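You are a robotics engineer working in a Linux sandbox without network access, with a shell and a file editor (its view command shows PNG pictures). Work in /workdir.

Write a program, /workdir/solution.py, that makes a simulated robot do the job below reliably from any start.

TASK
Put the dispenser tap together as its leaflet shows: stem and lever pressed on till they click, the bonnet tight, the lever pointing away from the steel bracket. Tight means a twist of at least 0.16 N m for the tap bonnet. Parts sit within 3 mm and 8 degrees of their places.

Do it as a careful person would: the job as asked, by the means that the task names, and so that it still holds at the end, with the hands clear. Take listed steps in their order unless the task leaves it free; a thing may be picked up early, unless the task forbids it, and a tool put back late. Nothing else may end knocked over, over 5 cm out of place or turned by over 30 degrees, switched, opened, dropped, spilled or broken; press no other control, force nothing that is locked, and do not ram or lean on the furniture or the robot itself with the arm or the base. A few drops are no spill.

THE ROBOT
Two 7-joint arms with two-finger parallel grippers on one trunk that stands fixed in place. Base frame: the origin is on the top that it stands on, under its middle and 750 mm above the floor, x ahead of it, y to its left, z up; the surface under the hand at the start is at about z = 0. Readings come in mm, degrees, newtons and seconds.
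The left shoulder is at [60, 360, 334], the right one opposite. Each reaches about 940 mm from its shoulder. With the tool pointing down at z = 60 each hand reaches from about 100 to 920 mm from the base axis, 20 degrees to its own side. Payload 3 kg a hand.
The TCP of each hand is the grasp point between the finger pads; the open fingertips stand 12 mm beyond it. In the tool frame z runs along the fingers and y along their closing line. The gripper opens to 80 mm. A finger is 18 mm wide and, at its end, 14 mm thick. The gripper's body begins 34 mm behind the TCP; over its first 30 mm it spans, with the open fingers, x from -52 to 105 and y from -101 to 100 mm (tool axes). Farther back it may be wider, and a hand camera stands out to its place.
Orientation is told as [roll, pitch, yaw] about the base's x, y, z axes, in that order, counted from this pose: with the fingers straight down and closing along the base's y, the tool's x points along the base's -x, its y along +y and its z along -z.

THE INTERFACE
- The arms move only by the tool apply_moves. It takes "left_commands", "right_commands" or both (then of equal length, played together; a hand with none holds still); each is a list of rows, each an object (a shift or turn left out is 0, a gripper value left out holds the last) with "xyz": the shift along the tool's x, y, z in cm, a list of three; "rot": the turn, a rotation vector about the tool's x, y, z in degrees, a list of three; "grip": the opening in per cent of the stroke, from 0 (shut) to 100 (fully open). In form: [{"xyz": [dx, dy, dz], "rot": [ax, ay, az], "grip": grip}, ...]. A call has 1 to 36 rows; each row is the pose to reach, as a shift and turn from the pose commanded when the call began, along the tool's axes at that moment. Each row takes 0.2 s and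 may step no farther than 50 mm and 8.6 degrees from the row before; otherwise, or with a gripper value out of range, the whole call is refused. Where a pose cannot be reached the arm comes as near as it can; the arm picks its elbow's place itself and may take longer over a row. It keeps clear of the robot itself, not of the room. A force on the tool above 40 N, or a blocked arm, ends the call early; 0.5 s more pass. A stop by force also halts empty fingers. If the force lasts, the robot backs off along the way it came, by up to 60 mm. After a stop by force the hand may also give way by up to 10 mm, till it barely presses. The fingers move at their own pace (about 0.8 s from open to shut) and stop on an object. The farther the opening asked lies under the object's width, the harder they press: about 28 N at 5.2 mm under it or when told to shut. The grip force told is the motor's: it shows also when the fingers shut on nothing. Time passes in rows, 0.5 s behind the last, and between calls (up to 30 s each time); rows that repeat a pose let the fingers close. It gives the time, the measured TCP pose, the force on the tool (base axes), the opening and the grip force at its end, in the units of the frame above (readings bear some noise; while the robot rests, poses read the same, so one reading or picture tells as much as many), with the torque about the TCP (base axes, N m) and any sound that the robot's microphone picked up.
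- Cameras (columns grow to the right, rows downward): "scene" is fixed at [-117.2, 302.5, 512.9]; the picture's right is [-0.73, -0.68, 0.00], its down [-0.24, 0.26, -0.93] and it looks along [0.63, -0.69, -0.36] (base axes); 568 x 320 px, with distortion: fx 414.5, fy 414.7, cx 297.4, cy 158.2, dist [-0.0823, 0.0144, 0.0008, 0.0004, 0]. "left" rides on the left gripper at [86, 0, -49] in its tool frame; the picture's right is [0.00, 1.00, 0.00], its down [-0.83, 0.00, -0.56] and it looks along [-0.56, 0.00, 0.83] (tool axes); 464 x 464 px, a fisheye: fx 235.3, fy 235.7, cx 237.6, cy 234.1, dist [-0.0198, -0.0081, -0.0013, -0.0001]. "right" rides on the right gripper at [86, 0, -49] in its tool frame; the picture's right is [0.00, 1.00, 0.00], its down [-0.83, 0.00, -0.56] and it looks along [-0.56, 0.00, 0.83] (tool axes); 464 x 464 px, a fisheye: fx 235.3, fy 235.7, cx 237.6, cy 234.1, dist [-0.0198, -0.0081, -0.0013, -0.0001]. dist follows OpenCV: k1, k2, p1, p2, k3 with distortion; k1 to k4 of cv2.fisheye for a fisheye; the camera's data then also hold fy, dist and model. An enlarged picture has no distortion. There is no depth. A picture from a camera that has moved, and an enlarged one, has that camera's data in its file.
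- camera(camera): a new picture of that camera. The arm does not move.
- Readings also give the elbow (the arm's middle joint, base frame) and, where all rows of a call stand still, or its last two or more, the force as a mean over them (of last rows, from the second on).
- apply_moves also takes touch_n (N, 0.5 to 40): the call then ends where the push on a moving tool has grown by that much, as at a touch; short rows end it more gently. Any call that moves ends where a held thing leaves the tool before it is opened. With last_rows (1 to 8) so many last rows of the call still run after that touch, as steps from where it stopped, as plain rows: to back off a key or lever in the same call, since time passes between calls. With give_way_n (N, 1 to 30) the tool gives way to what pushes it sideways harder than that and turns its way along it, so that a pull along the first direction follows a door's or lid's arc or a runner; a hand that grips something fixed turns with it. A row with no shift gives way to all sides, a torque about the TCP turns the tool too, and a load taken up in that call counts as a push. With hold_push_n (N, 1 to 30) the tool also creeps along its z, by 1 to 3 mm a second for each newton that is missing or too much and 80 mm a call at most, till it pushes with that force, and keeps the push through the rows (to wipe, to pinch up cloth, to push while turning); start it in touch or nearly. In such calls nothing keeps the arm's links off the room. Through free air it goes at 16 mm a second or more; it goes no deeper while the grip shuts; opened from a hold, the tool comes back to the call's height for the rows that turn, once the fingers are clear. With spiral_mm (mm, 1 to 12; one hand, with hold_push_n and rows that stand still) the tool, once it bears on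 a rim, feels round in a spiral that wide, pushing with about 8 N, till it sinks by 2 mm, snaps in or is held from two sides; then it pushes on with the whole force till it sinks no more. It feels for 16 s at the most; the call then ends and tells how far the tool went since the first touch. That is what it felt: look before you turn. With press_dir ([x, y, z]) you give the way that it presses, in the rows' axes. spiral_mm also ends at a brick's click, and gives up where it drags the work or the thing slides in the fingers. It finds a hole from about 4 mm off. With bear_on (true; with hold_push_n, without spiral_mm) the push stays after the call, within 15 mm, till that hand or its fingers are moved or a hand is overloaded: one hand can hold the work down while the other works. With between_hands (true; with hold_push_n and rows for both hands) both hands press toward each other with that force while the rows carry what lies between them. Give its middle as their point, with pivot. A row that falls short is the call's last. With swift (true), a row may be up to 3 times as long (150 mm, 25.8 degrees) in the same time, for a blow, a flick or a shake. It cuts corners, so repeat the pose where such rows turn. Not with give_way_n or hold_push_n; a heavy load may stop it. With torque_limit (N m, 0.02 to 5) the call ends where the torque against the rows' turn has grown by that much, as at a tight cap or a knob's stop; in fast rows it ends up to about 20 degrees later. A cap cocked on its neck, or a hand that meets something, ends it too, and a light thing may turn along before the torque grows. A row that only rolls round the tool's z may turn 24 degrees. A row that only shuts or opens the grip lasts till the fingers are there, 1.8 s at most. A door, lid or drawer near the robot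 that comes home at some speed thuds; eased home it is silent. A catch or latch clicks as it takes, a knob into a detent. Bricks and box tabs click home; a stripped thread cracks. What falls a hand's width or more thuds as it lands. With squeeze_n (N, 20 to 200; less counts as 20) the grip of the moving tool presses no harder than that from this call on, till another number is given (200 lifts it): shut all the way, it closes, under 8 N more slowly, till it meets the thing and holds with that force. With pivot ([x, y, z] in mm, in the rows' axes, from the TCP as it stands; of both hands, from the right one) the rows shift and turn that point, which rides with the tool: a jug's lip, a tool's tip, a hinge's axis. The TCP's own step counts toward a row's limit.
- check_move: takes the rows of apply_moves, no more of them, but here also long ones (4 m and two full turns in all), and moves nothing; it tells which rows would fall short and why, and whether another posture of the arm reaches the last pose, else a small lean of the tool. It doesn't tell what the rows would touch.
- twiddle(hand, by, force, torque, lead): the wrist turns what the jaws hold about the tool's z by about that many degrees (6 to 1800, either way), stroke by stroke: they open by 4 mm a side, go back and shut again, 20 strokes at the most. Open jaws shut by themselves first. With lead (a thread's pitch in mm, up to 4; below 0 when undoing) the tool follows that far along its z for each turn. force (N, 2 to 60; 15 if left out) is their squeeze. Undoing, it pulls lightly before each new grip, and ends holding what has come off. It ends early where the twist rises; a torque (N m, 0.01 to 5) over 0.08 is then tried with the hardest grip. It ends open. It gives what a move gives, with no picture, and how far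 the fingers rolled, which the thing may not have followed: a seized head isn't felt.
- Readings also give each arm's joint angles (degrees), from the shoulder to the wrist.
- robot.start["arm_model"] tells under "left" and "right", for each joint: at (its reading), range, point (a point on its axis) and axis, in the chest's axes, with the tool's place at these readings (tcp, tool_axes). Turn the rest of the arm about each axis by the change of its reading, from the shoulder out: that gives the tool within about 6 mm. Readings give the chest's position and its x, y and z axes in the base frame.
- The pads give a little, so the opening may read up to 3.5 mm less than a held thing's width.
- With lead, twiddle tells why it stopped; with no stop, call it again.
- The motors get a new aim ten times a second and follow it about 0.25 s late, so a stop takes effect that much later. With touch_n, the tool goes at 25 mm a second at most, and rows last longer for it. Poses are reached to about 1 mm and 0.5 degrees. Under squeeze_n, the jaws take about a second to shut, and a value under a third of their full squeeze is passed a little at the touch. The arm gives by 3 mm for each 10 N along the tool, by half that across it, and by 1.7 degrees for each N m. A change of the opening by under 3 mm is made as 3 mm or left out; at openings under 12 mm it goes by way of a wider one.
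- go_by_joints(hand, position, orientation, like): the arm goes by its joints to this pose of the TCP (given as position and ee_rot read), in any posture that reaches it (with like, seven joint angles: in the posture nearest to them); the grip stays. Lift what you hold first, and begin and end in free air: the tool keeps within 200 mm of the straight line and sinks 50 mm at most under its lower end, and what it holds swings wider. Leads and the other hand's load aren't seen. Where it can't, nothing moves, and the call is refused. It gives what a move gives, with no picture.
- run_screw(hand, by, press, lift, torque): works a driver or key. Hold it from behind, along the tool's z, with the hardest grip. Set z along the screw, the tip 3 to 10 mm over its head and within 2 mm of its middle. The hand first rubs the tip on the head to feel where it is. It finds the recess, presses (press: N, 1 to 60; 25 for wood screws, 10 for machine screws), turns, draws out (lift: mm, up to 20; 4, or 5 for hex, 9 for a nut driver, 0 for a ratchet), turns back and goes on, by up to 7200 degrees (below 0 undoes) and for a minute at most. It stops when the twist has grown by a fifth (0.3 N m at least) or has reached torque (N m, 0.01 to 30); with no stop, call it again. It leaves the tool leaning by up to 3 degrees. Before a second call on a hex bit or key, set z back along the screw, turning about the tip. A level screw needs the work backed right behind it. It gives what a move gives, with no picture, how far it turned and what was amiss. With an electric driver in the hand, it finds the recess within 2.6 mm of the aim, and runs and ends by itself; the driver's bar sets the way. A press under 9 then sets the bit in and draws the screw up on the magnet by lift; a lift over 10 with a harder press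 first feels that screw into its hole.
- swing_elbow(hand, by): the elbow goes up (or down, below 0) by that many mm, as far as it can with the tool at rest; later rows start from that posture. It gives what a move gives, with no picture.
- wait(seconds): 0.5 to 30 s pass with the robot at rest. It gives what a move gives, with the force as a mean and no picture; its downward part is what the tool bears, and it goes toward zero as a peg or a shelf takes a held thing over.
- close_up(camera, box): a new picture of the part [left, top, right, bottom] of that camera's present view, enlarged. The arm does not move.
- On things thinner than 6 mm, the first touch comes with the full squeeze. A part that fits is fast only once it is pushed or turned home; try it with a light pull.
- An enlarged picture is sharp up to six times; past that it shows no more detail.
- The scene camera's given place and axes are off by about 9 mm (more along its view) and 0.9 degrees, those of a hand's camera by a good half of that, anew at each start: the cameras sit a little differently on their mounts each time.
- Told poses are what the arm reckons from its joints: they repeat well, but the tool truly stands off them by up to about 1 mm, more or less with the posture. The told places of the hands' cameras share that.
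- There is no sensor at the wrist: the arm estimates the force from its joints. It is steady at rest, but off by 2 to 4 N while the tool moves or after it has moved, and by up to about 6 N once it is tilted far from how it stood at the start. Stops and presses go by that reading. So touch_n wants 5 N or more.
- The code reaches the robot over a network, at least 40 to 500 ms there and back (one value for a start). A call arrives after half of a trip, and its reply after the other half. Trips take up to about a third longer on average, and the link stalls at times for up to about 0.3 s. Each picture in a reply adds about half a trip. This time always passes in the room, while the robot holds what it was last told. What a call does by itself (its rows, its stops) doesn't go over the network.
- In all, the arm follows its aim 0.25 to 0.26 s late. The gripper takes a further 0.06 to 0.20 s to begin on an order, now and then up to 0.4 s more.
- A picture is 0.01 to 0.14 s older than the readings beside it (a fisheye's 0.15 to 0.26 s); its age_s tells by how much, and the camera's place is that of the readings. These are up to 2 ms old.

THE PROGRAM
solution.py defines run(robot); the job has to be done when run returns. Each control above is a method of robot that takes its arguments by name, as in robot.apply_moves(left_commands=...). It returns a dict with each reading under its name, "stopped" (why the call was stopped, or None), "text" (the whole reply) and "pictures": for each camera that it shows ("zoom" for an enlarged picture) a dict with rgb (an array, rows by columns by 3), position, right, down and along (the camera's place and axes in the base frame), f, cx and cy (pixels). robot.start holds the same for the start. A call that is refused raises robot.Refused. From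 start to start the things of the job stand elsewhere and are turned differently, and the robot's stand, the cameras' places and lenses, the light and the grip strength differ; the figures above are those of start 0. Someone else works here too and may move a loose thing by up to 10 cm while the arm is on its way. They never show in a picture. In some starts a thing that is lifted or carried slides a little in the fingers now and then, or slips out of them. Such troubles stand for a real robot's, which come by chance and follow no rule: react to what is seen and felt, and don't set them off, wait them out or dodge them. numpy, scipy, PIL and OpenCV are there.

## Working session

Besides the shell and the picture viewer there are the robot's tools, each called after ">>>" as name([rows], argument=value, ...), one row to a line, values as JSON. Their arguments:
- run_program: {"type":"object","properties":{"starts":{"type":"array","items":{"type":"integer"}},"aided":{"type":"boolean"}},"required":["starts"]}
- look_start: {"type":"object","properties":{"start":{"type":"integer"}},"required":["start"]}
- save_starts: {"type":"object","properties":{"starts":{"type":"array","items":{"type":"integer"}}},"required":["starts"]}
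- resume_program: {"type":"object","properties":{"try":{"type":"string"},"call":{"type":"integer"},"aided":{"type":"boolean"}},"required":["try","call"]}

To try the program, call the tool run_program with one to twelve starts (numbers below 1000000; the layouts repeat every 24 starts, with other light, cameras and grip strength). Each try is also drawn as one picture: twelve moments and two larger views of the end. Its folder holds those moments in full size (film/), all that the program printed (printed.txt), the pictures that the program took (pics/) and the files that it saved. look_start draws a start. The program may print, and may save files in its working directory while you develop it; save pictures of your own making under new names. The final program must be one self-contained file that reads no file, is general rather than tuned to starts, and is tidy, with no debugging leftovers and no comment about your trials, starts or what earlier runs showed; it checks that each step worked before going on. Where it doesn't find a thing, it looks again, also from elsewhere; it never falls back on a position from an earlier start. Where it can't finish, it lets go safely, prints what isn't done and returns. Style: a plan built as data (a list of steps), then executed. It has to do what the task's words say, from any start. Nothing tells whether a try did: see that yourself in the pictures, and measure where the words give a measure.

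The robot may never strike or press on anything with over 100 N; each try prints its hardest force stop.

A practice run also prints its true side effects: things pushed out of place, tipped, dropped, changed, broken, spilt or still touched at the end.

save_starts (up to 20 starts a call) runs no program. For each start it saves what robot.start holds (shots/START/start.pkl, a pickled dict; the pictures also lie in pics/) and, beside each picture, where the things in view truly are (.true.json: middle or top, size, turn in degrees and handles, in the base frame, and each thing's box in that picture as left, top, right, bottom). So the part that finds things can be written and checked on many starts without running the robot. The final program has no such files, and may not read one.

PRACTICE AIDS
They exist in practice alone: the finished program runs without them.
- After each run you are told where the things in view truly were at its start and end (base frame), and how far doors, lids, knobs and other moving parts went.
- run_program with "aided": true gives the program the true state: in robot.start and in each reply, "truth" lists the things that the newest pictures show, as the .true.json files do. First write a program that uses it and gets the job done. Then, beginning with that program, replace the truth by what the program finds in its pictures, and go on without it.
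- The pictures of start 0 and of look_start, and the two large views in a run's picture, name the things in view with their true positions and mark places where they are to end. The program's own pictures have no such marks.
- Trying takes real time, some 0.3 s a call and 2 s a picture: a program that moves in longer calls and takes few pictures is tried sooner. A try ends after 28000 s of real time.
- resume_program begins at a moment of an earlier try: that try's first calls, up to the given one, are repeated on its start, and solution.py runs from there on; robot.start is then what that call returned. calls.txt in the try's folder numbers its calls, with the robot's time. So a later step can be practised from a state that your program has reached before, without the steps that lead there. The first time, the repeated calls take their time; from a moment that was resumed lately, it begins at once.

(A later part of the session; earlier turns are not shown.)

```bash
cd /workdir && cat src/c_vision.py; cat dbg.py; cat lg.sh lf.sh mk.sh
```

```text
# ---------------------------------------------------------------- fitting shapes to pictures

# The hand camera's nominal pose in the tool's frame: x right, y down, z along the view.
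MOUNT = pose((86, 0, -49), Rotation.from_matrix([[0, -0.82645, -0.563], [1, 0, 0], [0, -0.563, 0.82645]]).as_matrix())


class View:
    """A picture of the hand's camera, with the pose of the tool and the opening of its fingers."""

    def __init__(self, picture, tool, opening, mount):
        self.picture, self.rgb, self.tool, self.opening = picture, picture["rgb"], tool, opening
        self.f, self.centre = picture["f"], np.array([picture["cx"], picture["cy"]])
        self.fisheye = picture["dist"] if picture.get("model") == "fisheye" else None
        self.blockers = [(hand_shape(opening), tool)]
        self.set_mount(mount)
        smooth = cv2.GaussianBlur(self.rgb.astype(np.float32), (0, 0), 1.2)
        self.slopes = [cv2.Sobel(smooth, cv2.CV_32F, *d) / 8 for d in ((1, 0), (0, 1))]
        lit = smooth.max(2) > 3
        self.grain = max(float(np.percentile(np.linalg.norm(self.slopes[0], axis=2)[lit], 40)), 0.15)

    def set_mount(self, mount):
        self.camera = self.tool @ mount
        self.eye = self.camera[:3, 3]

    def project(self, points):
        v = (np.asarray(points, float) - self.eye) @ self.camera[:3, :3]
        if self.fisheye is None:
            return self.centre + self.f * v[..., :2] / np.maximum(v[..., 2:], 1e-3)
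        t = np.arctan2(np.linalg.norm(v[..., :2], axis=-1, keepdims=True), v[..., 2:])
        t = t * (1 + sum(k * t ** (2 * i + 2) for i, k in enumerate(self.fisheye)))
        return self.centre + self.f * t * unit(v[..., :2])

    def frames(self, points, border=4):
        pixels = self.project(points)
        inside = ((pixels > border) & (pixels < np.array(self.rgb.shape[1::-1]) - 1 - border)).all(-1)
        return inside & ((points - self.eye) @ self.camera[:3, 2] > 0.48 * np.linalg.norm(points - self.eye, axis=-1))

    def shows(self, points):
        shown = self.frames(points)
        for shape, frame in self.blockers:
            back = inverse(frame)
            shown[shown] = ~shape.hides(carry(back, self.eye), carry(back, points[shown]))
        return shown

    def scale(self, point):
        """Pixels to the millimetre at that point."""
        return self.f / np.linalg.norm(point - self.eye)

    def trace(self, points, along):
        """Pixels and unit normals of edges that pass through the points."""
        pixels = self.project(points)
        step = (self.project(points + 0.1 * along) - pixels) * 10
        return pixels, unit(step) @ np.array([[0.0, 1], [-1, 0]]), np.linalg.norm(step, axis=-1)

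    def edge_strength(self, pixels, normals, offsets):
        """How strongly an edge shows across each normal at each offset, in units of the grain."""
        tangents = normals @ np.array([[0.0, 1], [-1, 0]])
        line = pixels[:, None] + offsets[:, None] * normals[:, None]
        gx, gy = (sum(sample(slope, line + k * tangents[:, None]) for k in (-2.5, 0, 2.5)) / 3
                  for slope in self.slopes)
        across, lengthwise = (np.linalg.norm(gx * d[:, :1, None] + gy * d[:, 1:, None], axis=-1)
                              for d in (normals, tangents))
        return np.maximum(across - lengthwise, 0) / self.grain

    def nearest_edges(self, pixels, normals, reach):
        """The offset of the likeliest edge along each normal, and how clear it is (0 to 1)."""
        offsets = np.arange(-np.ceil(reach) - 1, np.ceil(reach) + 1.5)
        strength = self.edge_strength(pixels, normals, offsets)
        before, here, after = strength[:, :-2], strength[:, 1:-1], strength[:, 2:]
        clear = clearness(here) * (here >= np.maximum(before, after))
        rank = clear * here ** 0.25 * np.exp(-0.5 * (offsets[1:-1] / reach) ** 2)
        best = np.arange(len(pixels)), rank.argmax(1)
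        bend = np.maximum(2 * here[best] - before[best] - after[best], 1e-6)
        between = np.clip((after[best] - before[best]) / (2 * bend), -0.5, 0.5)
        return offsets[1:-1][best[1]] + between, clear[best]


def sample(image, pixels):
    pixels = np.ascontiguousarray(pixels, np.float32)
    return cv2.remap(image, pixels, None, cv2.INTER_LINEAR, borderMode=cv2.BORDER_REPLICATE)


def clearness(strength):
    return np.clip((strength - 0.8) / 2.2, 0, 1)


def adjust(sightings, frames, stiffness, reaches, anchors):
    """Moves poses till the edges of models lie on those in pictures; gives them and the share that fits.

    A sighting is a view, a model and a function that gives the model's pose from the poses sought.
    stiffness holds the poses to their anchors. reaches are the distances searched in turn.
    """
    def stepped(step):
        return [nudged(frame, part) for frame, part in zip(frames, step.reshape(-1, 6))]

    support, count = 0.0, 6 * len(frames)
    for reach in reaches:
        trials = [stepped(0.01 * e) for e in np.eye(count)]
        slopes, gaps, weights, widths, total, fitting = [], [], [], [], 1e-9, 0.0
        for view, model, place in sightings:
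            frame = place(*frames)
            own, along, length = model.seen(view, frame)
            if len(own) < 4:
                continue
            points = carry(frame, own)
            scale = view.scale(points.mean(0))
            pixels, normals, stretch = view.trace(points, along @ frame[:3, :3].T)
            offset, clear = view.nearest_edges(pixels, normals, max(reach * scale, 2))
            pull = ((view.project(points + 0.1 * np.eye(3)[:, None]) - pixels) * normals).sum(2).T * 10 / scale
            length = length * stretch / scale
            slopes.append(np.stack([((carry(place(*t), own) - points) * pull).sum(1) * 100 for t in trials], 1))
            gaps.append(offset / scale)
            weights.append(length * clear * min(scale, 3.5) ** 2 / 25)
            widths.append(np.full(len(points), max(0.4 * reach, 0.8 / scale)))
            total += length.sum()
            fitting += (length * clear * (abs(offset) < max(1.2, 0.3 * scale))).sum()
        support = fitting / max(total, 30 * len(sightings))
        if not slopes:
            break
        slopes, gaps, weights, widths = map(np.concatenate, (slopes, gaps, weights, widths))
        drift = np.concatenate([difference(anchor, frame) for anchor, frame in zip(anchors, frames)])
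        step, damping = np.zeros(count), np.diag(np.resize([0.1] * 3 + [0.005] * 3, count))
        for _ in range(4):
            trust = 4 * weights / (1 + ((gaps - slopes @ step) / widths) ** 2)
            step = np.linalg.solve((slopes.T * trust) @ slopes + stiffness + damping,
                                   slopes.T @ (trust * gaps) - stiffness @ drift)
        frames = stepped(step)
    return frames, support


def fit(model, views, frame, stiffness, reaches, pivot=np.zeros(3)):
    """Fits one model's pose, held at a point of its own, to the views; gives it and the share of its edges that fits."""
    start, back = frame @ pose(pivot), pose(-pivot)
    frames, support = adjust([(view, model, lambda f: f @ back) for view in views], [start], stiffness, reaches, [start])
    return frames[0] @ back, support


def springs(*spreads):
    """Stiffness that lets a pose stray by about so many mm (three) and degrees (three)."""
    return np.diag(1 / np.square(spreads))


def edge_cells(view, size):
    """For eight directions, whether an edge shows in or next to each cell of that many pixels."""
    gx, gy = view.slopes
    directions = np.arange(8) * np.pi / 8
    slopes = [np.linalg.norm(gx * np.cos(a) + gy * np.sin(a), axis=2) for a in directions]
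    width = int(size) | 1
    cells = []
    for k in range(8):
        found = clearness((slopes[k] - 1.5 * slopes[(k + 4) % 8]) / view.grain)
        found = cv2.dilate(cv2.blur(found, (3, 3)), np.ones((width, width), np.uint8))
        found = cv2.resize(found, None, fx=1 / size, fy=1 / size, interpolation=cv2.INTER_AREA)
        cells.append(np.pad(0.5 * found + 0.5 * cv2.dilate(found, np.ones((3, 3), np.uint8)), 1))
    return np.array(cells)


def search(model, views, frames, shifts, step, keep):
    """Tries each pose at each shift against the views' edges; gives the few best poses."""
    centre = np.mean([f[:3, 3] for f in frames], axis=0) + shifts.mean(0)
    sizes = [max(step * v.scale(centre), 1.0) for v in views]
    maps = [edge_cells(v, s) for v, s in zip(views, sizes)]
    best = []
    for frame in frames:
        frame, score = shifted(frame, shifts.mean(0)), np.zeros(len(shifts))
        for view, size, cells in zip(views, sizes, maps):
            points, along, length = model.seen(view, frame)
            if len(points) < 4:
                continue
            pixels, normals, stretch = view.trace(carry(frame, points), along @ frame[:3, :3].T)
            length = np.cumsum(length * stretch) / view.scale(centre)
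            some = np.searchsorted(length, (np.arange(90) + 0.5) * length[-1] / 90)
            direction = np.round(np.arctan2(normals[some, 1], normals[some, 0]) * 8 / np.pi).astype(int) % 8
            moved = view.project(frame[:3, 3] + shifts - shifts.mean(0)) - view.project(frame[:3, 3])
            at = np.clip(((pixels[some] + moved[:, None] + 0.5) / size + 1).astype(int), 0, cells.shape[1] - 1)
            score += (cells[direction, at[..., 1], at[..., 0]].mean(1) - 0.45) * length[-1]
        best.append((score.max(), shifted(frame, shifts[score.argmax()] - shifts.mean(0))))
    return [frame for _, frame in sorted(best, key=lambda b: -b[0])[:keep]]


def grid(span, step, heights=(0,)):
    side = np.arange(-span, span + step / 2, step)
    return box(side, side, heights)


# ================================================================ development overlay
import pickle, time, traceback
np.set_printoptions(suppress=True,linewidth=200,precision=1)
LOG=open('log.txt','w')
def log(*a): print(*a,file=LOG); LOG.flush()
NCALL=[0]; CROPS=[]; WK=[]
_print=print
def print(*a,file=None): _print(*a,file=LOG) if file or a[0].startswith('While') else _print(*a)
def overlay(view,pairs,label,extra=None):
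    im=view.rgb.astype(np.float32); im=(255*np.clip(im/np.percentile(im,99.5),0,1)**0.7).astype(np.uint8)
    for (model,frame),col in zip(pairs,((0,255,0),(255,0,255),(255,255,0))):
        for u in view.project(carry(frame,model.seen(view,frame)[0])):
            cv2.circle(im,(int(round(u[0]*16)),int(round(u[1]*16))),10,col,-1,cv2.LINE_AA,4)
    n=len(CROPS); CROPS.append(n)
    cv2.putText(im,'%d %s'%(n,label),(4,18),0,0.6,(0,0,0),4); cv2.putText(im,'%d %s'%(n,label),(4,18),0,0.6,(255,255,0),1)
    cv2.imwrite('o%03d.jpg'%n,im[...,::-1])
    w=WK[0].world
    pickle.dump(dict(pic={k:v for k,v in view.picture.items()},tool=view.tool,op=view.opening,camera=view.camera,frames=[f for m,f in pairs],label=label,extra=extra,
        tap=w.tap,board=w.board,fixed=[(s.shape.clouds,s.margin) for s in w.fixed],seated={p.name:h for p,h in w.seated.items()},places={p.name:f for p,f in w.places.items()},truth=dict(WK[0].robot.truth)),open('o%03d.pkl'%n,'wb'))
    return n
class Spy:
    def __init__(s,r): s.r=r; s.start=r.start if 'right' in r.start.get('pictures',{}) else {**r.wait(seconds=0.5),'pictures':r.camera(camera='right')['pictures']}; s.Refused=r.Refused; s.truth={}
    def __getattr__(s,name):
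        f=getattr(s.r,name)
        def g(**k):
            try: r=f(**k)
            except s.Refused as e: log('REFUSED',name,str(e)[:300],k.get('like') and np.array(k['like'])); raise
            NCALL[0]+=1
            for t in r.get('truth',[]) or []: s.truth[t['name']]=t
            if name not in('camera','close_up','check_move'):
                o=' '.join('%s=%s'%(a[:3],b) for a,b in k.items() if a not in('right_commands','left_commands','hand','position','orientation','like'))
                x=[l for l in r['text'].split('\n') if l and not l.strip().startswith(('left','right_','chest','clock','truth','right joints allow','stopped','stops so far'))]
                q=np.array(r['right_joint angles']); dev=' dev %.0f'%abs(q-k['like']).max() if k.get('like') else ''
                log('#%d t%.0f'%(NCALL[0],r['clock']),name[:2],len(k.get('right_commands',[])) or '',o,np.array(r['right_position']),str(q.round().astype(int).tolist()).replace(' ','') if name[0]=='g' or r['stopped'] else '','F',np.array(r['right_wrist_force']),r['right_torque'][2],'op',r['right_opening'],round(r['right_grip_force']),dev,('STOP '+r['stopped'].replace('(right hand)','')[:70]) if r['stopped'] else '',' / '.join(x)[:300])
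            return r
        return g
def pz(part,f): return '%s mid %s tilt %.1f az %.0f yaw %.1f'%(part.name,carry(f,part.middle),angle(f[:3,2],Z),yaw_of(f[:3,2]),yaw_of(f[:3,0]))
_TN={'seal cup':'seal cup','stem':'valve stem','spring':'tap spring','bonnet':'tap bonnet','lever':'blue tap lever'}
def tru(part):
    t=WK[0].robot.truth.get(_TN[part.name]); return 'TRUE %s tilt %s'%(t['centre'],t.get('tilt')) if t else ''
_fh=fit_held
def fit_held(part,view,guess,grip,lifted):
    f,s=_fh(part,view,guess,grip,lifted); n=overlay(view,[(part.shape,f)],'held %.2f'%s,(part.name,guess,grip.point,grip.tool,grip.width,lifted))
    a,b=inverse(view.tool)@guess,inverse(view.tool)@f
    log('  o%d held'%n,pz(part,f),'sup %.2f'%s,'point',carry(b,grip.point),'moved',carry(b,grip.point)-carry(a,grip.point),difference(a,b)[3:],tru(part)); return f,s
_ol=or_leaning
def or_leaning(part,views,frame,support):
    f,s=_ol(part,views,frame,support)
    if len(views)==1: log('  o%d look'%overlay(views[0],[(part.shape,f)],'look %.2f'%s,(part.name,)),pz(part,f),'sup %.2f'%s,tru(part))
    return f,s
_fi=fit_in_tap
def fit_in_tap(part,views,tap):
    f=_fi(part,views,tap)
    log('  o%d INTAP'%overlay(views[-1],[] if f is None else [(part.shape,f)],'in',(part.name,)),part.name,*(['None'] if f is None else [(f-tap)[:3,3]+Z*tap[2,3],'tilt %.1f yaw %.1f'%(angle(f[:3,2],Z),yaw_of(f[:3,0])),'sup %.2f'%fit(part.shape,views,f,springs(*[.01]*6),[0.5])[1]]),tru(part)); return f
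_ti=Worker.tap_in
def _tap_in(self,view):
    t=self.world.tap; f=_ti(self,view); log('  tap',f[:3,3],'by',difference(t,f)[:3],'sight',unit(self.world.tap[:3,3]+70*Z-view.eye)); return f
Worker.tap_in=_tap_in
_rd=World.read
def _read(self,st):
    _rd(self,st); log('SURVEY tap',self.tap[:3,3],'board',None if self.board is None else self.board[:3,3],*['\n    '+pz(p,f)+' '+tru(p) for p,f in self.places.items()])
World.read=_read
def pitch_of(g): return round(float(np.degrees(np.arctan2(g.tool[2,0],-g.tool[2,2]))))
_bp=Planner.best_pick
def _best(self,frame):
    t=time.time(); r=_bp(self,frame)
    if r[1] is None: log('PICK NONE',pz(self.part,frame))
    else:
        same,grip,reach=r[1]
        log('PICK',self.part.name,'cost %.0f'%r[0],'point',grip.point,'w',grip.width,'rough'*grip.rough,'pitch',pitch_of(grip),'lean %.0f'%angle(reach.goal[:3,2],-Z),'goal',reach.goal[:3,3],'open %.1f'%reach.opening,'q',reach.joints.round(),'%.0fs'%(time.time()-t))
    return r
Planner.best_pick=_best
def _wrap(name,after=None):
    f=getattr(Worker,name)
    def g(self,*a):
        r=f(self,*a); after(self,r); return r
    def h(self,*a):
        log(name.upper(),'call',NCALL[0]); return f(self,*a)
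    setattr(Worker,name,g if after else h)
for _n in ('lay_down','feel_in','press','let_go'): _wrap(_n)
_wrap('twist',lambda w,r: log('TWIST %.2f'%r))
_sk=Arm.sink
def _sink(self,*a):
    r=_sk(self,*a); w=WK[0]; log('SUNK push %.1f'%r,'' if w.part is None else 'held at %s'%w.held()[:3,3]); return r
Arm.sink=_sink
def _save(w):
    W=w.world
    pickle.dump(dict(mount=w.eye.mount,tap=W.tap,board=W.board,fixed=[(s.shape.clouds,s.margin) for s in W.fixed],places={p.name:f for p,f in W.places.items()},seated={p.name:h for p,h in W.seated.items()},clicked=[p.name for p in w.clicked]),open('state%d.pkl'%NCALL[0],'wb'))
def _load(w,path):
    d=pickle.load(open(path,'rb')); W=w.world; N={p.name:p for p in PARTS}
    w.eye.mount,W.tap,W.board=d['mount'],d['tap'],d['board']; W.fixed=[Solid(c,margin=m) for c,m in d['fixed']]
    W.places={N[k]:f for k,f in d['places'].items()}; W.seated={N[k]:h for k,h in d['seated'].items()}; w.clicked={N[k] for k in d['clicked']}
_co=carry_out
RESUME=None
def carry_out(worker,aim,action,*things):
    if not WK:
        WK.append(worker)
        if RESUME: _load(worker,RESUME[0])
    if RESUME and aim in [s[0] for s in PLAN[:RESUME[1]]]: return True
    log('STEP',aim,'call',NCALL[0],'cpu %.0f'%time.process_time()); _save(worker)
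    def act(w,*t):
        try: return action(w,*t)
        except Failed as e: raise
    return _co(worker,aim,act,*things)
_run=run
def run(robot):
    try: _run(Spy(robot)); log('END call',NCALL[0],'cpu %.0f'%time.process_time())
    except Exception: log('CRASH',traceback.format_exc()); raise
#!/bin/bash
# lg.sh RUN START [pattern-from] [lines] : log without plain moves
f=/workdir/runs/$(printf %03d $1)_start$2/log.txt
if [ -n "$3" ]; then sed -n "/$3/,\$p" $f; else cat $f; fi | grep -v "^#" | sed 's/  */ /g' | cut -c1-${5:-170} | head -${4:-200}
#!/bin/bash
# lf.sh RUN START pattern-from lines : full log
sed -n "/$3/,\$p" /workdir/runs/$(printf %03d $1)_start$2/log.txt | sed 's/  */ /g' | cut -c1-${5:-170} | head -$4
#!/bin/bash
# mk.sh [extra files]: builds solution.py
cd /workdir; cat src/[a-z]_*.py "$@" > solution.py; python3 -m py_compile solution.py
```

```bash
cd /workdir && cat src/i_survey.py
```

```text
# ---------------------------------------------------------------- surveying the table

# Where the camera stands, what it looks at, and how it is turned.
STATIONS = ((((290, -240, 400), (330, -340, 0), 25), ((270, -350, 400), (330, -440, 0), -20),
             ((450, -380, 400), (340, -400, 0), 0)),
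            (((370, -170, 400), (330, -240, 0), 10), ((240, -300, 410), (340, -330, 0), 0),
             ((380, -375, 400), (330, -460, 0), -8)))
TILES, TILE_HALF = list(itertools.product((-0.62, 0, 0.62), (-0.35, 0.27))), 0.36
# Maps of the table have one cell to the millimetre, rows along x and columns along y.
MAP_CORNER, MAP_SIZE = np.array([60, -820]), (600, 860)


def map_points(height, step=1):
    x, y = np.meshgrid(*[c + np.arange(0, n, step) for c, n in zip(MAP_CORNER, MAP_SIZE)], indexing="ij")
    return np.dstack([x, y, np.full(x.shape, height)]).astype(float)


def enlarged(coarse):
    """A map of every fifth cell, drawn out to all cells."""
    cells = (map_points(0)[..., 1::-1] - MAP_CORNER[::-1]) / 5
    return sample(coarse.astype(np.float32), cells)


def cell_of(points):
    return np.round(np.asarray(points)[..., :2] - MAP_CORNER).astype(int)


class Station:
    """The pictures from one standpoint, and the map of the table that they give.

    colours are logarithms, zero for the table's middle tone.
    """

    def __init__(self, wide, tiles):
        self.wide, self.tiles = wide, tiles
        points = map_points(0, 5)
        pixels = wide.project(points)
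        coarse = sample(wide.rgb, pixels) + 1.0
        total, weight = sample(wide.rgb, enlarged(pixels)).astype(np.float32) / 10, np.full(MAP_SIZE, 0.1, np.float32)
        for tile in tiles:
            pixels, inside = tile.project(points), tile.frames(points)
            if inside.sum() > 100:
                gain = np.median(coarse[inside] / (sample(tile.rgb, pixels)[inside] + 1.0), axis=0)
                pixels = enlarged(np.clip(pixels, -500, 1000))
                share = np.clip(np.minimum(pixels, len(tile.rgb) - 1 - pixels).min(2), 0, 40)
                total += sample(tile.rgb, pixels) * (share[..., None] * gain).astype(np.float32)
                weight += share
        shown = wide.shows(points.reshape(-1, 3)).reshape(points.shape[:2])
        self.shown = enlarged(ndimage.binary_erosion(shown, iterations=3, border_value=1)) > 0.99
        sharp = np.log(total / weight[..., None] + 8)
        self.colours = cv2.GaussianBlur(sharp, (0, 0), 1)
        self.texture = np.clip(abs((sharp - self.colours).mean(2)) / 0.06 - 0.3, 0, 1)
        self.colours -= np.median(self.colours[self.shown & (weight > 1)], axis=0)
        slope = np.linalg.norm([cv2.Sobel(self.colours, cv2.CV_32F, *d) / 8 for d in ((1, 0), (0, 1))], axis=(0, 3))
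        self.edges = np.clip(slope / 0.04 - 0.5, 0, 1)
        self.open = self.shown.copy()

    def shadow(self, points, height=0.0):
        """Where the points show on the map of the level at that height."""
        eye = self.wide.eye
        return eye + (points - eye) * (eye[2] - height) / np.maximum(eye[2] - points[:, 2:], 30)

    def cover(self, clouds, frame, border):
        """The cells of the map that convex solids hide."""
        mask = np.zeros(MAP_SIZE, np.uint8)
        for cloud in clouds:
            cells = cell_of(self.shadow(carry(frame, cloud)))[:, ::-1]
            cv2.fillConvexPoly(mask, cv2.convexHull(cells.astype(np.int32)), 1)
        return cv2.dilate(mask, cv2.getStructuringElement(cv2.MORPH_ELLIPSE, (2 * border + 1,) * 2)) > 0

    def block(self, clouds, frame, border):
        self.open &= ~self.cover(clouds, frame, border)

    def mute(self, model, frame):
        """Weakens a known thing's edges in the map."""
        mask = np.zeros(MAP_SIZE, np.uint8)
        for row, column in cell_of(self.shadow(carry(frame, model.seen(self.wide, frame)[0]))):
            cv2.circle(mask, (int(column), int(row)), 3, 1, -1)
        self.texture[mask > 0] *= 0.5

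    def cue(self, part):
        """Where the map has the look of the part."""
        red, green, blue = np.moveaxis(self.colours, 2, 0)
        if part is CUP:
            return red - green > 0.4
        if part is LEVER:
            return blue - red > 0.6
        if part is STEM:
            around = cv2.morphologyEx(green, cv2.MORPH_CLOSE, np.ones((25, 25), np.uint8))
            return np.clip((around - green) / 0.4 - 0.5, 0, 1) * (abs(red - blue) < 0.3) * cv2.blur(self.edges, (9, 9))
        if part is BONNET:
            around = cv2.morphologyEx(blue, cv2.MORPH_OPEN, np.ones((51, 51), np.uint8))
            return np.clip((blue - around) / 0.3 - 0.5, 0, 1) * (abs(red - blue) < 0.3) * (cv2.blur(self.edges, (15, 15)) > 0.1)
        return self.texture

    def tiles_of(self, points):
        return [tile for tile in self.tiles if tile.frames(points).any()]

    def best_tile(self, point):
        return min(self.tiles, key=lambda tile: abs(tile.project(point) - len(tile.rgb) / 2).max())


def blend(maps, masks):
    """The mean of one map from each station, over those that see a cell; what only one sees counts half."""
    return (np.array(maps) * masks).sum(0) / np.maximum(np.sum(masks, axis=0), 2)


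def best_line(evidence, slopes, length):
    """The best stretch of that length nearly along the map's rows: mean evidence, middle cell, slope."""
    rows, columns = evidence.shape
    best = []
    for slope in slopes:
        shear = np.array([[1, 0, 0], [slope, 1, -slope * columns / 2]])
        sheared = cv2.warpAffine(evidence.astype(np.float32), shear, (columns, rows),
                                 flags=cv2.INTER_LINEAR | cv2.WARP_INVERSE_MAP)
        means = cv2.blur(sheared, (length, 1), borderType=cv2.BORDER_CONSTANT)
        row, column = np.unravel_index(means.argmax(), means.shape)
        best.append((means.max(), np.array([row + slope * (column - columns / 2), column]), slope))
    return max(best, key=lambda line: line[0])


def find_wall(stations):
    """The pose of the wall on the right: origin on its foot, y into the room."""
    def dark_line(station):
        grey = cv2.GaussianBlur(station.colours.mean(2), (0, 0), sigmaX=1, sigmaY=4)
        return np.clip((np.roll(grey, 6, 1) + np.roll(grey, -6, 1) - 2 * grey) / 0.12, 0, 1)

    evidence = blend([dark_line(s) for s in stations], [s.shown for s in stations])[:, :int(SHOULDER[1] - 100 - MAP_CORNER[1])]
    strength, cell, slope = best_line(evidence.T, np.arange(-0.2, 0.2, 0.005), 400)
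    if strength < 0.35:
        raise Failed("the wall's foot is not to be seen")
    return pose([*(cell[::-1] + MAP_CORNER), 0], turn(Z * np.degrees(np.arctan(slope))))


def find_leaflet(stations):
    """The pose of the leaflet that stands behind the work."""
    def brightening(station):
        grey = cv2.GaussianBlur(station.colours[..., 0], (0, 0), sigmaX=4, sigmaY=1)
        return np.clip((np.roll(grey, -2, 0) - np.maximum(np.roll(grey, 2, 0), np.roll(grey, 5, 0))) / 0.12, 0, 1)

    evidence = blend([brightening(s) for s in stations], [s.shown for s in stations])
    evidence[:300] = 0
    strength, cell, slope = best_line(evidence, np.arange(-0.5, 0.5, 0.008), 420)
    if strength < 0.25:
        raise Failed("the leaflet's foot is not to be seen")
    frame = pose([*(cell + MAP_CORNER), 0], turn(-Z * np.degrees(np.arctan(slope))))
    views = [s.wide for s in stations]
    frame, = search(LEAFLET, views, [frame], np.outer(np.arange(-40, 41, 2), frame[:3, 1]), 2.5, 1)
    return fit(LEAFLET, views, frame, springs(2, 10, 0.1, 0.1, 0.1, 0.5), [6, 4, 3])[0]


def last(result):
    return result[-1]


def peaks(cue, count, apart, least):
    """Places on the table where a map is highest."""
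    cue, found = cue.copy(), []
    while len(found) < count and cue.max() > least:
        cell = np.unravel_index(cue.argmax(), cue.shape)
        found.append(np.r_[cell + MAP_CORNER, 0.0])
        cv2.circle(cue, (int(cell[1]), int(cell[0])), apart, 0, -1)
    return found


def wood_patches(stations):
    """The corners of a rectangle round each wooden thing."""
    warmth = blend([s.colours[..., :2].mean(2) - s.colours[..., 2] > 0.25 for s in stations], [s.shown for s in stations])
    wood = cv2.morphologyEx((warmth > 0.45).astype(np.uint8), cv2.MORPH_OPEN, np.ones((9, 9), np.uint8))
    outlines = cv2.findContours(wood, cv2.RETR_EXTERNAL, cv2.CHAIN_APPROX_SIMPLE)[0]
    return [np.c_[cv2.boxPoints(cv2.minAreaRect(o))[:, ::-1] + MAP_CORNER, np.zeros(4)]
            for o in outlines if cv2.contourArea(o) > 2500]


def fit_board(stations, corners):
    """The pose of the parts board in a wooden patch, and the share of its edges that fits."""
    long = max(corners[1] - corners[0], corners[2] - corners[1], key=np.linalg.norm)
    views = [tile for s in stations for tile in s.tiles_of(np.vstack([corners, corners.mean(0)]))]
    guesses = [pose(corners.mean(0), turn(Z * (yaw_of(long) + by))) for by in (-6, 0, 6)]
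    stiffness = springs(9, 9, 2, 0.5, 0.5, 5)
    frame, _ = fit(BOARD, views, search(BOARD, views, guesses, grid(24, 3), 3, 1)[0], stiffness, [6, 4, 2])
    return max((fit(BOARD, views, spun(frame, side), stiffness, [2, 1.5, 1]) for side in (0, 180)), key=last)


def find_tap(stations, patches):
    """The pose of the tap's body on its bracket, and the pictures that show it."""
    woods = [np.vstack([corners, corners + 25 * Z]) for corners in patches]
    busy = blend([s.edges for s in stations], [s.open & ~s.cover(woods, np.eye(4), 10) for s in stations])
    busy = cv2.GaussianBlur(busy, (0, 0), 18)
    for place in peaks(busy, 4, 60, 0.02):
        views = [s.best_tile(place + 30 * Z) for s in stations]
        guesses = search(TAP, views, [pose(place, turn(Z * yaw)) for yaw in range(0, 360, 10)], grid(42, 3), 3, 3)
        frame, support = max((fit(TAP, views, g, springs(9, 9, 3, 0.3, 0.3, 9), [5, 3, 2, 1.5, 1]) for g in guesses), key=last)
        if support > 0.3:
            return frame, [tile for s in stations for tile in s.tiles_of(carry(frame, TAP.points))]
    raise Failed("the tap's body is not to be seen")


def calibrate(mount, tap, tap_views, pad_views):
    """Refines the camera's mount and the tap's pose together, from pictures of the tap and of the fingers."""
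    def through(view, thing):
        return view.camera @ inverse(view.tool @ thing[0]) @ thing[1]

    sightings = [(v, TAP, lambda m, t, v=v: through(v, (m, t))) for v in tap_views]
    sightings += [(v, Pads(), lambda m, t, v=v: through(v, (m, v.tool))) for v in pad_views]
    (mount, tap), _ = adjust(sightings, [mount, tap], springs(9, 9, 9, 0.7, 0.7, 0.7, 9, 9, 0.3, 0.05, 0.05, 3),
                                   [3, 2, 1.5, 1, 1, 0.7, 0.5], [mount, pose(tap[:3, 3] * (1, 1, 0), turn(Z * yaw_of(tap[:3, 0])))])
    return mount, tap


def fit_part(part, views, guess, reach, tilt):
    """Fits a lying part, letting its slant change by about tilt degrees, and its height if there are several views."""
    stiffness = springs(9, 9, max(tilt / 3, 0.15) if len(views) > 1 else 0.1, tilt, tilt, 30)
    return fit(part.shape, views, guess, stiffness, [reach, 2, 1.3, 1, 0.7, 0.7], part.middle)


def or_leaning(part, views, frame, support):
    """The fit of a part at rest, or, where that is poor, the fit of a leaning one if it is clearly better."""
    if support > part.sure:
        return frame, support
    leaning_frame, leaning_support = fit_part(part, views, fit_part(part, views, frame, 4, 30)[0], 2, 30)
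    return max((frame, support), (leaning_frame, leaning_support - 0.08), key=last)


def locate_resting(part, views, place, levels, up):
    """The likeliest pose of a part that lies near the place with that side up, and how well it fits."""
    guesses = [frame for level in levels for frame in part.resting(up, range(0, 360, 12), (*place[:2], level))]
    guesses = search(part.shape, views, guesses, grid(15, 1.5), 1.5, 4)
    return or_leaning(part, views, *max((fit_part(part, views, g, 3, 0.2) for g in guesses), key=last))


def locate_any(part, views, place, levels):
    """The same for a part that has fallen over or leans on something."""
    heights = np.arange(0, levels[-1] - levels[0] + 8, 3.5)
    slants = [np.eye(3)] if part.round else [turn(Z * roll) for roll in range(0, 360, 20)]
    guesses = [part.lying(turn(Z * yaw) @ turn(Y * tilt) @ slant, (*place[:2], levels[0]))
               for tilt in range(0, 181, 18) for slant in slants
               for yaw in np.linspace(0, 360, int(20 * np.sin(np.radians(tilt))) + 1, endpoint=False)]
    guesses = search(part.shape, views, guesses, grid(12.5, 2.5, heights), 2.5, 90)
    guesses = search(part.shape, views, guesses, grid(2.4, 1.2, (-2.4, -1.2, 0, 1.2, 2.4)), 1.2, 10)
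    frame, support = max((fit_part(part, views, g, 5, 15) for g in guesses), key=last)
    found = [locate_resting(part, views, place, levels, up) for up in part.rests]
    return max([found[0], (frame, support - 0.08)] + [(f, s - 0.04) for f, s in found[1:]], key=last)


def fit_held(part, view, guess, grip, lifted):
    """The pose of a part between the fingers, and how well it fits.

    One picture tells little of distance. So, if it has moved at all, a lifted part is taken to have slid downward,
    and one that still lies on the table along it; either may have swivelled.
    """
    closing = view.tool[:3, 1]
    point, down = carry(guess, grip.point), unit(closing * closing[2] - Z)
    way, sight = down if lifted else np.cross(closing, down), unit(point - view.eye)
    outer = np.kron(np.eye(2), np.c_[np.cross(closing, way), closing, way])

    def attempt(start):
        moved = np.linalg.norm(carry(start, grip.point) - point) + np.linalg.norm(difference(guess, start)[3:]) / 3
        stiffness = outer @ springs(0.2 + moved / 8, 1, 3, part.sway, part.sway, part.sway) @ outer.T
        stiffness[:3, :3] += np.outer(sight, sight) / (0.35 + moved / 8) ** 2
        frame, support = fit(part.shape, [view], start, stiffness, [2, 1.3, 1, 0.7, 0.5, 0.5], grip.point)
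        return part.unspun(frame, guess), support - (0.03 + moved / 100 if moved > 0.01 else 0) / min(part.sway, 1) ** 0.5

    swivels = [turn(by * closing) for by in range(-36, 37, 6)] if lifted or part.round else [turn(by * Z) for by in range(-16, 17, 4)]
    slides = np.outer(np.arange(-8, 12), way)
    starts = [guess] + search(part.shape, [view], [guess], slides, 1, 1)
    starts += search(part.shape, [view], [pivoted(guess, point, axes) for axes in swivels], slides, 1, 3)
    return max(map(attempt, starts), key=last)


def redness(view, points):
    """How much redder the points show than the picture as a whole."""
    colours = np.log(view.rgb.astype(np.float32) + 8)
    red = colours[..., 0] - colours[..., 1]
    return np.median(sample(red, view.project(points[view.shows(points)])[None])) - np.median(red)


def fit_in_tap(part, views, tap):
    """The pose of a part that should sit in the tap, or None if it does not show there.

    The cup's edges are dim in the bore, so it is known by its colour.
    """
    if part is CUP and redness(views[-1], carry(shifted(tap, CUP.seat * Z), lathe((6.5, 20), (8.5, 20)))) < 0.25:
        return None
    heights = np.arange(part.seat - 1, part.landing + 1.1, 0.5)
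    guess, = search(part.shape, views, [spun(tap, 180)], np.outer(heights, Z), 0.7, 1)
    straight, support = fit(part.shape, views, guess, springs(0.3, 0.3, 3, 1, 1, 10), [1.5, 1, 0.7, 0.5, 0.5], part.middle)
    if support > 0.66:
        return straight
    middle = carry(guess, part.middle)
    starts = [pivoted(guess, middle, turn(by * heading(yaw))) for by in (0, 9, 18, 28) for yaw in range(0, 360, 45)]
    starts += [spun(guess, by) for by in range(10, 360, 10) if not part.round]
    starts = search(part.shape, views, starts, grid(4.5, 1.5, np.arange(0, part.brink - part.seat, 1.5)), 1.5, 4)
    askew, askew_support = max((fit(part.shape, views, s, springs(2, 2, 5, 9, 9, 20), [2, 1.3, 1, 0.7, 0.5], part.middle)
                                for s in starts), key=last)
    if askew_support > max(0.63, support + 0.12):
        return askew
    return straight if support > (0.2 if part is CUP else 0.48) else None


class World:
    """What stands on the table: the obstacles, the poses of the loose parts and the heights of those in the tap."""

    def __init__(self):
        self.tap, self.board, self.fixed, self.places, self.seated = None, None, [], {}, {}

    def read_room(self, stations):
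        """Finds the wall and the leaflet; gives the wooden patches between them."""
        wall, leaflet = find_wall(stations), find_leaflet(stations)
        self.fixed = [Solid([box((-400, 1400), (-1400, 900), (-200, 0))]),
                      Solid([box((-900, 900), (-300, 0), (0, 1500))], wall, 1.5),
                      Solid([LEAFLET_BULK], leaflet, 3), Solid([TRUNK])]
        for station in stations:
            station.block([LEAFLET_BULK], leaflet, 8)
            station.block([box((-900, 900), (-900, 0), [0])], wall, 5)
            station.block([lathe((90, 0), (75, 250)) + SHOULDER * (1, 1, 0), TRUNK], np.eye(4), 12)
        return wood_patches(stations)

    def read(self, stations):
        """Finds all that can have moved."""
        boards = [(None, 0.35)]
        for corners in self.read_room(stations):
            if corners[:, 1].min() < self.tap[1, 3] + 60:
                boards.append(fit_board(stations, corners))
                continue
            x, y, _ = corners.min(0)
            other_kit = [box((x, 900), (y, 900), (0, 140)), box((x - 40, 900), (y + 110, 900), (0, 280))]
            self.fixed.append(Solid(other_kit, margin=5))
            for station in stations:
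                station.block(other_kit[:1], np.eye(4), 10)
        self.board = max(boards, key=last)[0]
        if self.board is not None:
            self.fixed.append(Solid([BOARD.clouds[0], *PEGS], self.board, 0.5))
        self.read_parts(stations)

    def levels(self, place):
        """The heights that a part near that place may lie on."""
        if self.board is None:
            return [0.0]
        outside = (abs(carry(inverse(self.board), place)) - BOARD.points.max(0))[:2].max()
        return [level for level, possible in ((0.0, outside > -22), (BOARD_TOP, outside < 22)) if possible]

    def parts(self, but=None):
        frames = {**self.places, **{part: self.in_tap(height) for part, height in self.seated.items()}}
        return [(part, frame) for part, frame in frames.items() if part is not but]

    def blockers(self, but=None):
        things = [(TAP, self.tap), (BOARD, self.board)] + [(part.shape, frame) for part, frame in self.parts(but)]
        return [(shape, frame) for shape, frame in things if frame is not None]

    def solids(self, but=None):
        tap = [] if self.tap is None else [Solid(TAP_BULK, self.tap, 1.5)]
        return self.fixed + tap + [Solid(part.bulk, frame, 1) for part, frame in self.parts(but)]

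    def in_tap(self, height):
        """A part's pose on the tap's axis; its x, the lever's paddle, points away from the bracket."""
        return spun(shifted(self.tap, height * Z), 180)

    def read_parts(self, stations):
        """Finds as many of the loose parts as it can, the most striking first."""
        self.places = {}
        for station in stations:
            station.block(TAP_BULK[:4], self.tap, 3)
            station.mute(TAP, self.tap)
            for part, frame in self.parts():
                station.block(part.bulk, frame, 4)
            if self.board is not None:
                station.mute(BOARD, self.board)
        for part in (LEVER, CUP, STEM, BONNET, SPRING):
            frame = None if part in self.seated else self.find(part, stations)
            if frame is not None:
                self.places[part] = frame
                for station in stations:
                    station.block(part.bulk, frame, 4)

    def find(self, part, stations):
        cue = blend([s.cue(part) for s in stations], [s.open for s in stations])
        cue = cv2.GaussianBlur(cue, (0, 0), part.radius / 2)
        eye = np.mean([s.wide.eye for s in stations], axis=0)
        places = [place + (eye - place) * (np.mean(self.levels(place)) + 9) / eye[2]
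                  for place in peaks(cue, 4, int(part.radius) + 8, max(0.6 * cue.max(), 0.05))]
        for usual, least in ((True, part.sure), (False, part.sure - 0.15)):
            for place in places:
                views = [s.best_tile(place) for s in stations]
                for view in views:
                    view.blockers[1:] = self.blockers()
                frame, support = (locate_resting(part, views, place, self.levels(place), part.rests[0]) if usual
                                  else locate_any(part, views, place, self.levels(place)))
                if support > least:
                    return frame
        return None
```

```bash
cd /workdir && ./lg.sh 25 4 "" 110 190; ls runs/025_start4 | head -30
```

```text
STEP move the left hand out of the way call 0 cpu 1
STEP find the tap and its parts call 3 cpu 1
SURVEY tap [ 338.3 -215.2 -0.2] board [ 347.9 -395.8 -0.5] 
 lever mid [ 348.4 -279.8 5.9] tilt 21.9 az -4 yaw -4.3 TRUE [349.0, -279.0, 6.0] tilt 22 
 seal cup mid [ 462.2 -385. 10. ] tilt 0.0 az 51 yaw -2.2 TRUE [462.0, -384.0, 10.0] tilt 0 
 stem mid [ 440.9 -310.4 6.1] tilt 98.2 az 85 yaw -95.4 TRUE [441.0, -309.0, 6.0] tilt 98 
 bonnet mid [ 245.3 -476.7 10.5] tilt 0.0 az 85 yaw -1.1 TRUE [246.0, -476.0, 10.0] tilt 0 
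 spring mid [ 324.2 -398.6 19.7] tilt 0.0 az 133 yaw 0.3 TRUE [324.0, -397.0, 20.0] tilt 0
STEP put the seal cup into the body call 34 cpu 11
PICK seal cup cost 6 point [ 0. 0. 17.] w 19.8 pitch 15 lean 15 goal [ 461.1 -386.4 23.8] open 29.8 q [ -3. 12. 4. 153. 63. 12. 67.] 4s
 o0 look seal cup mid [ 461.8 -382.9 10. ] tilt 0.0 az 29 yaw -128.5 sup 0.99 TRUE [462.0, -384.0, 10.0] tilt 0
 o1 look seal cup mid [ 462. -383. 10.1] tilt 0.1 az 23 yaw -127.9 sup 0.97 TRUE [462.0, -384.0, 10.0] tilt 0
 o2 held seal cup mid [ 462.6 -383.5 10.1] tilt 0.2 az 125 yaw -127.2 sup 0.54 point [0.1 0.6 6.5] moved [-0.1 0.6 -0. ] [-0.2 -0. -0.1] TRUE [462.0, -384.0, 10.0] tilt 0
 o3 held seal cup mid [ 338.3 -215.3 100.3] tilt 0.4 az 129 yaw -104.9 sup 0.50 point [0.1 0.8 6.5] moved [-0. 0.2 0. ] [-0.3 -0.2 -0.1] TRUE [337.0, -215.0, 100.0] tilt 0
FEEL_IN call 56
 o4 held seal cup mid [ 338.4 -215.2 89.5] tilt 0.2 az 74 yaw -104.9 sup 0.52 point [0.1 0.8 6.5] moved [-0. 0. -0.] [-0.2 -0. -0. ] TRUE [337.0, -215.0, 90.0] tilt 1
 tap [ 338.3 -214.6 0.1] by [0. 0.6 0.3] sight [-0.2 -0.5 -0.8]
SUNK push 8.4 held at [ 338.2 -214.5 63. ]
LET_GO call 70
 tap [ 338.1 -214.5 0.2] by [-0.2 0.2 0.3] sight [-0.3 -0.5 -0.8]
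 o5 INTAP seal cup [-0.2 0.1 46.1] tilt 0.5 yaw 179.5 sup 0.66 TRUE [338.0, -215.0, 56.0] tilt 0
STEP put the stem into the seal cup call 76 cpu 15
PICK stem cost 48 point [ 0. 0. 27.] w 6.8 pitch 135 lean 37 goal [ 438.4 -306.1 14. ] open 47.0 q [-12. 13. 13. 156. 126. 27. 13.] 22s
 o6 look stem mid [ 441.2 -308.6 6.1] tilt 98.2 az 85 yaw 84.6 sup 0.87 TRUE [441.0, -309.0, 6.0] tilt 98
 o7 look stem mid [ 441.1 -308.4 6.1] tilt 98.2 az 84 yaw 84.2 sup 0.85 TRUE [441.0, -309.0, 6.0] tilt 98
While trying to put the stem into the seal cup: the stem is not in the fingers
SURVEY tap [ 338.2 -214.7 0.1] board [ 347.9 -395.9 -0.2] 
 lever mid [ 348.4 -280.1 6. ] tilt 22.0 az -5 yaw -4.7 TRUE [349.0, -279.0, 6.0] tilt 22 
 stem mid [ 442. -299.7 6.1] tilt 98.2 az 56 yaw -124.4 TRUE [442.0, -299.0, 6.0] tilt 98 
 bonnet mid [ 245.1 -476.5 10.4] tilt 0.0 az 55 yaw -0.6 TRUE [246.0, -476.0, 10.0] tilt 0 
 spring mid [ 324. -398.4 19.7] tilt 0.0 az 122 yaw 0.4 TRUE [324.0, -397.0, 20.0] tilt 0
PICK stem cost 33 point [ 0. 0. 27.] w 6.8 pitch -85 lean 13 goal [ 447.9 -293.1 13.6] open 44.4 q [ 79. 37. -61. 142. 49. 45. -39.] 2s
 o8 look stem mid [ 441.2 -297.8 6.1] tilt 98.3 az 56 yaw -124.5 sup 0.90 TRUE [442.0, -299.0, 6.0] tilt 98
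 o9 look stem mid [ 441.3 -297.4 6.1] tilt 98.4 az 55 yaw -124.6 sup 0.87 TRUE [442.0, -299.0, 6.0] tilt 98
 o10 held stem mid [ 444.1 -291.8 6.4] tilt 98.8 az 15 yaw -164.6 sup 0.76 point [-6.3 0.1 7.4] moved [-5.7 0.1 -1.5] [-0. 0.4 0.1] TRUE [445.0, -293.0, 6.0] tilt 98
LAY_DOWN call 134
 o11 held stem mid [ 219.8 -124.6 50.9] tilt 98.4 az -150 yaw 31.8 sup 0.92 point [-6.3 0. 7.5] moved [ 0. -0.1 0. ] [-0. 0.1 0.1] TRUE [219.0, -125.0, 50.0] tilt 98
LET_GO call 148
PICK stem cost 9 point [ 0. 0. 27.] w 6.8 pitch 75 lean 23 goal [ 211.5 -129.7 14.2] open 16.8 q [ 69. 5. -16. 164. -144. 13. -194.] 4s
 o12 look stem mid [ 221.3 -123.6 6.1] tilt 98.2 az -150 yaw -149.6 sup 0.85 TRUE [220.0, -125.0, 6.0] tilt 98
 o13 look stem mid [ 222.1 -123.7 6.1] tilt 98.3 az -149 yaw -149.7 sup 0.89 TRUE [220.0, -125.0, 6.0] tilt 98
 o14 held stem mid [ 226.1 -122.6 3.8] tilt 81.8 az -149 yaw 28.6 sup 0.42 point [-2.6 0.2 12.2] moved [-3.7 0.2 1.7] [ 0.1 16.5 0.2] TRUE [222.0, -126.0, 8.0] tilt 93
 o15 held stem mid [ 338.2 -214.9 110.3] tilt 0.1 az 41 yaw -45.0 sup 0.72 point [-2.6 0.1 12.2] moved [ 0. -0.1 0. ] [0.1 0.2 0.1] TRUE [341.0, -218.0, 115.0] tilt 12
FEEL_IN call 174
 o16 held stem mid [ 338.6 -214.5 99. ] tilt 0.5 az -13 yaw -44.9 sup 0.71 point [-2.6 0. 12.2] moved [0. 0. 0.] [0.1 0.4 0.1] TRUE [342.0, -218.0, 104.0] tilt 12
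 tap [ 337.8 -214.7 0.1] by [-0.5 -0.1 0. ] sight [-0. 0. -1.]
SUNK push 8.9 held at [ 336.9 -213.9 60.7]
PRESS call 188
SUNK push 24.4 held at [ 337.8 -212.7 59.8]
LET_GO call 198
 tap [ 338. -213.8 0.2] by [-0.1 0.9 0.1] sight [-0.5 0. -0.9]
 o17 INTAP stem None TRUE [280.0, -175.0, 6.0] tilt 98
 tap [ 337. -214.5 -0. ] by [-1.1 0. -0.1] sight [ 0.5 -0. -0.9]
 o18 INTAP stem None TRUE [280.0, -175.0, 6.0] tilt 98
While trying to put the stem into the seal cup: the stem does not sit in the tap
SURVEY tap [ 337.9 -214.5 0.1] board [ 347.7 -395.8 0.2] 
 lever mid [ 348. -280.1 6. ] tilt 22.0 az -5 yaw -4.9 TRUE [349.0, -279.0, 6.0] tilt 22 
 stem mid [ 279.7 -176.2 6.1] tilt 98.2 az 144 yaw -35.8 TRUE [280.0, -175.0, 6.0] tilt 98 
 bonnet mid [ 245.1 -476.5 10.6] tilt 0.0 az 70 yaw -0.7 TRUE [246.0, -476.0, 10.0] tilt 0 
 spring mid [ 324. -398.7 19.8] tilt 0.0 az 143 yaw -0.9 TRUE [324.0, -397.0, 20.0] tilt 0
PICK stem cost 7 point [ 0. 0. 27.] w 6.8 pitch 85 lean 13 goal [ 272.2 -170.8 13.8] open 16.8 q [ 105. 31. -65. 151. -129. -19. -148.] 1s
While trying to put the stem into the seal cup: the arm met something on its way
PICK stem cost 7 point [ 0. 0. 27.] w 6.8 pitch 85 lean 13 goal [ 272.2 -170.8 13.8] open 16.8 q [ 105. 31. -65. 151. -129. -19. -148.] 1s
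While trying to put the stem into the seal cup: the arm met something on its way
PICK stem cost 7 point [ 0. 0. 27.] w 6.8 pitch 85 lean 13 goal [ 272.2 -170.8 13.8] open 16.8 q [ 105. 31. -65. 151. -129. -19. -148.] 1s
While trying to put the stem into the seal cup: the arm met something on its way
PICK stem cost 7 point [ 0. 0. 27.] w 6.8 pitch 85 lean 13 goal [ 272.2 -170.8 13.8] open 16.8 q [ 105. 31. -65. 151. -129. -19. -148.] 1s
While trying to put the stem into the seal cup: the arm met something on its way
PICK stem cost 7 point [ 0. 0. 27.] w 6.8 pitch 85 lean 13 goal [ 272.2 -170.8 13.8] open 16.8 q [ 105. 31. -65. 151. -129. -19. -148.] 1s
While trying to put the stem into the seal cup: the arm met something on its way
STEP take the hand away call 254 cpu 81
END call 256 cpu 81
calls.txt
film
film.png
log.txt
o000.jpg
o000.pkl
o001.jpg
o001.pkl
o002.jpg
o002.pkl
o003.jpg
o003.pkl
o004.jpg
o004.pkl
o005.jpg
o005.pkl
o006.jpg
o006.pkl
o007.jpg
o007.pkl
o008.jpg
o008.pkl
o009.jpg
o009.pkl
o010.jpg
o010.pkl
o011.jpg
o011.pkl
o012.jpg
o012.pkl
```

```bash
cd /workdir && ./lf.sh 25 4 "^#23[5-9]" 40 230; cat runs/025_start4/printed.txt | head -30
```

```text
#235 t267 go [ 396.1 -378.7 325.2] [9,-12,-13,131,1,98,5] F [-0.2 -0.8 -0.3] 0.15 op 79.9 0 dev 1 
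#236 t268 go [ 468.1 -384.3 303.1] [31,12,-35,111,0,108,-5] F [-0.7 -0.7 -2.3] 0.02 op 79.9 0 dev 1 
SURVEY tap [ 337.9 -214.5 0.1] board [ 347.7 -395.8 0.2] 
 lever mid [ 348. -280.1 6. ] tilt 22.0 az -5 yaw -4.9 TRUE [349.0, -279.0, 6.0] tilt 22 
 stem mid [ 279.7 -176.2 6.1] tilt 98.2 az 144 yaw -35.8 TRUE [280.0, -175.0, 6.0] tilt 98 
 bonnet mid [ 245.1 -476.5 10.6] tilt 0.0 az 70 yaw -0.7 TRUE [246.0, -476.0, 10.0] tilt 0 
 spring mid [ 324. -398.7 19.8] tilt 0.0 az 143 yaw -0.9 TRUE [324.0, -397.0, 20.0] tilt 0
PICK stem cost 7 point [ 0. 0. 27.] w 6.8 pitch 85 lean 13 goal [ 272.2 -170.8 13.8] open 16.8 q [ 105. 31. -65. 151. -129. -19. -148.] 1s
#244 t299 ap 2 [ 468. -384.5 303. ] F [-0.8 -0.8 -2.4] 0.01 op 17.0 0 
#245 t301 go [ 637.6 -424.5 375.9] [46,6,-43,111,-37,69,-29] F [-1.7 0.1 -2.9] 0.18 op 17.0 0 dev 2 
#246 t302 go [ 672.9 -405.4 407.3] [46,4,-42,111,-45,60,-35] F [-3.6 -0.5 -1.7] 0.25 op 17.0 0 dev 31 STOP stopped : the force on the tool passed its limit at 40 N (the readings 
While trying to put the stem into the seal cup: the arm met something on its way
PICK stem cost 7 point [ 0. 0. 27.] w 6.8 pitch 85 lean 13 goal [ 272.2 -170.8 13.8] open 16.8 q [ 105. 31. -65. 151. -129. -19. -148.] 1s
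#247 t304 ap 2 [ 672.8 -405.5 407.3] F [-3.5 -0.6 -1.8] 0.26 op 17.0 0 
#248 t306 go [ 674.6 -406.7 408.1] [46,2,-42,113,-48,57,-37] F [-4.1 -0.1 -1.7] 0.16 op 17.0 0 dev 36 STOP stopped : the force on the tool passed its limit at 44 N (the readings 
While trying to put the stem into the seal cup: the arm met something on its way
PICK stem cost 7 point [ 0. 0. 27.] w 6.8 pitch 85 lean 13 goal [ 272.2 -170.8 13.8] open 16.8 q [ 105. 31. -65. 151. -129. -19. -148.] 1s
#249 t307 ap 2 [ 674.4 -406.8 408.2] F [-3.9 0.2 -1.9] 0.17 op 17.0 0 
#250 t309 go [ 675.8 -405.9 407.7] [45,2,-41,114,-50,55,-38] F [-2.7 -0.7 -1.3] 0.38 op 17.0 0 dev 36 STOP stopped : the force on the tool passed its limit at 40 N (the readings 
While trying to put the stem into the seal cup: the arm met something on its way
PICK stem cost 7 point [ 0. 0. 27.] w 6.8 pitch 85 lean 13 goal [ 272.2 -170.8 13.8] open 16.8 q [ 105. 31. -65. 151. -129. -19. -148.] 1s
#251 t310 ap 2 [ 675.4 -406.6 407.8] F [-2.6 -0.4 -1.2] 0.41 op 17.0 0 
#252 t312 go [ 677. -401.2 409.4] [45,1,-41,115,-52,53,-39] F [-1.3 0.5 -1.8] 0.18 op 17.0 0 dev 36 STOP stopped : the force on the tool passed its limit at 40 N (the readings 
While trying to put the stem into the seal cup: the arm met something on its way
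PICK stem cost 7 point [ 0. 0. 27.] w 6.8 pitch 85 lean 13 goal [ 272.2 -170.8 13.8] open 16.8 q [ 105. 31. -65. 151. -129. -19. -148.] 1s
#253 t314 ap 2 [ 677. -401.2 409.4] F [-1.2 0.2 -1.6] 0.18 op 17.0 0 
#254 t315 go [ 678.7 -395.1 408.8] [45,0,-41,116,-54,51,-40] F [-2.2 0.3 -1.9] 0.2 op 17.0 0 dev 35 STOP stopped : the force on the tool passed its limit at 40 N (the readings 
While trying to put the stem into the seal cup: the arm met something on its way
STEP take the hand away call 254 cpu 81
#255 t317 go [ 528.4 -308.8 343.5] [27,-10,-10,128,-30,72,-17] F [ 1.4 -1.4 -0.9] 0.06 op 17.0 0 dev 1 
#256 t318 go [ 337.8 -242.9 313.5] [11,-19,17,140,-6,94,7] F [ 0.8 -1.3 -1.9] -0.06 op 17.0 0 dev 1 
END call 256 cpu 81
Not done: put the stem into the seal cup; press the stem till it clicks; put the spring over the stem; put the bonnet on the body; screw the bonnet tight; put the lever on the stem, pointing away from the bracket; press the lever till it clicks
```

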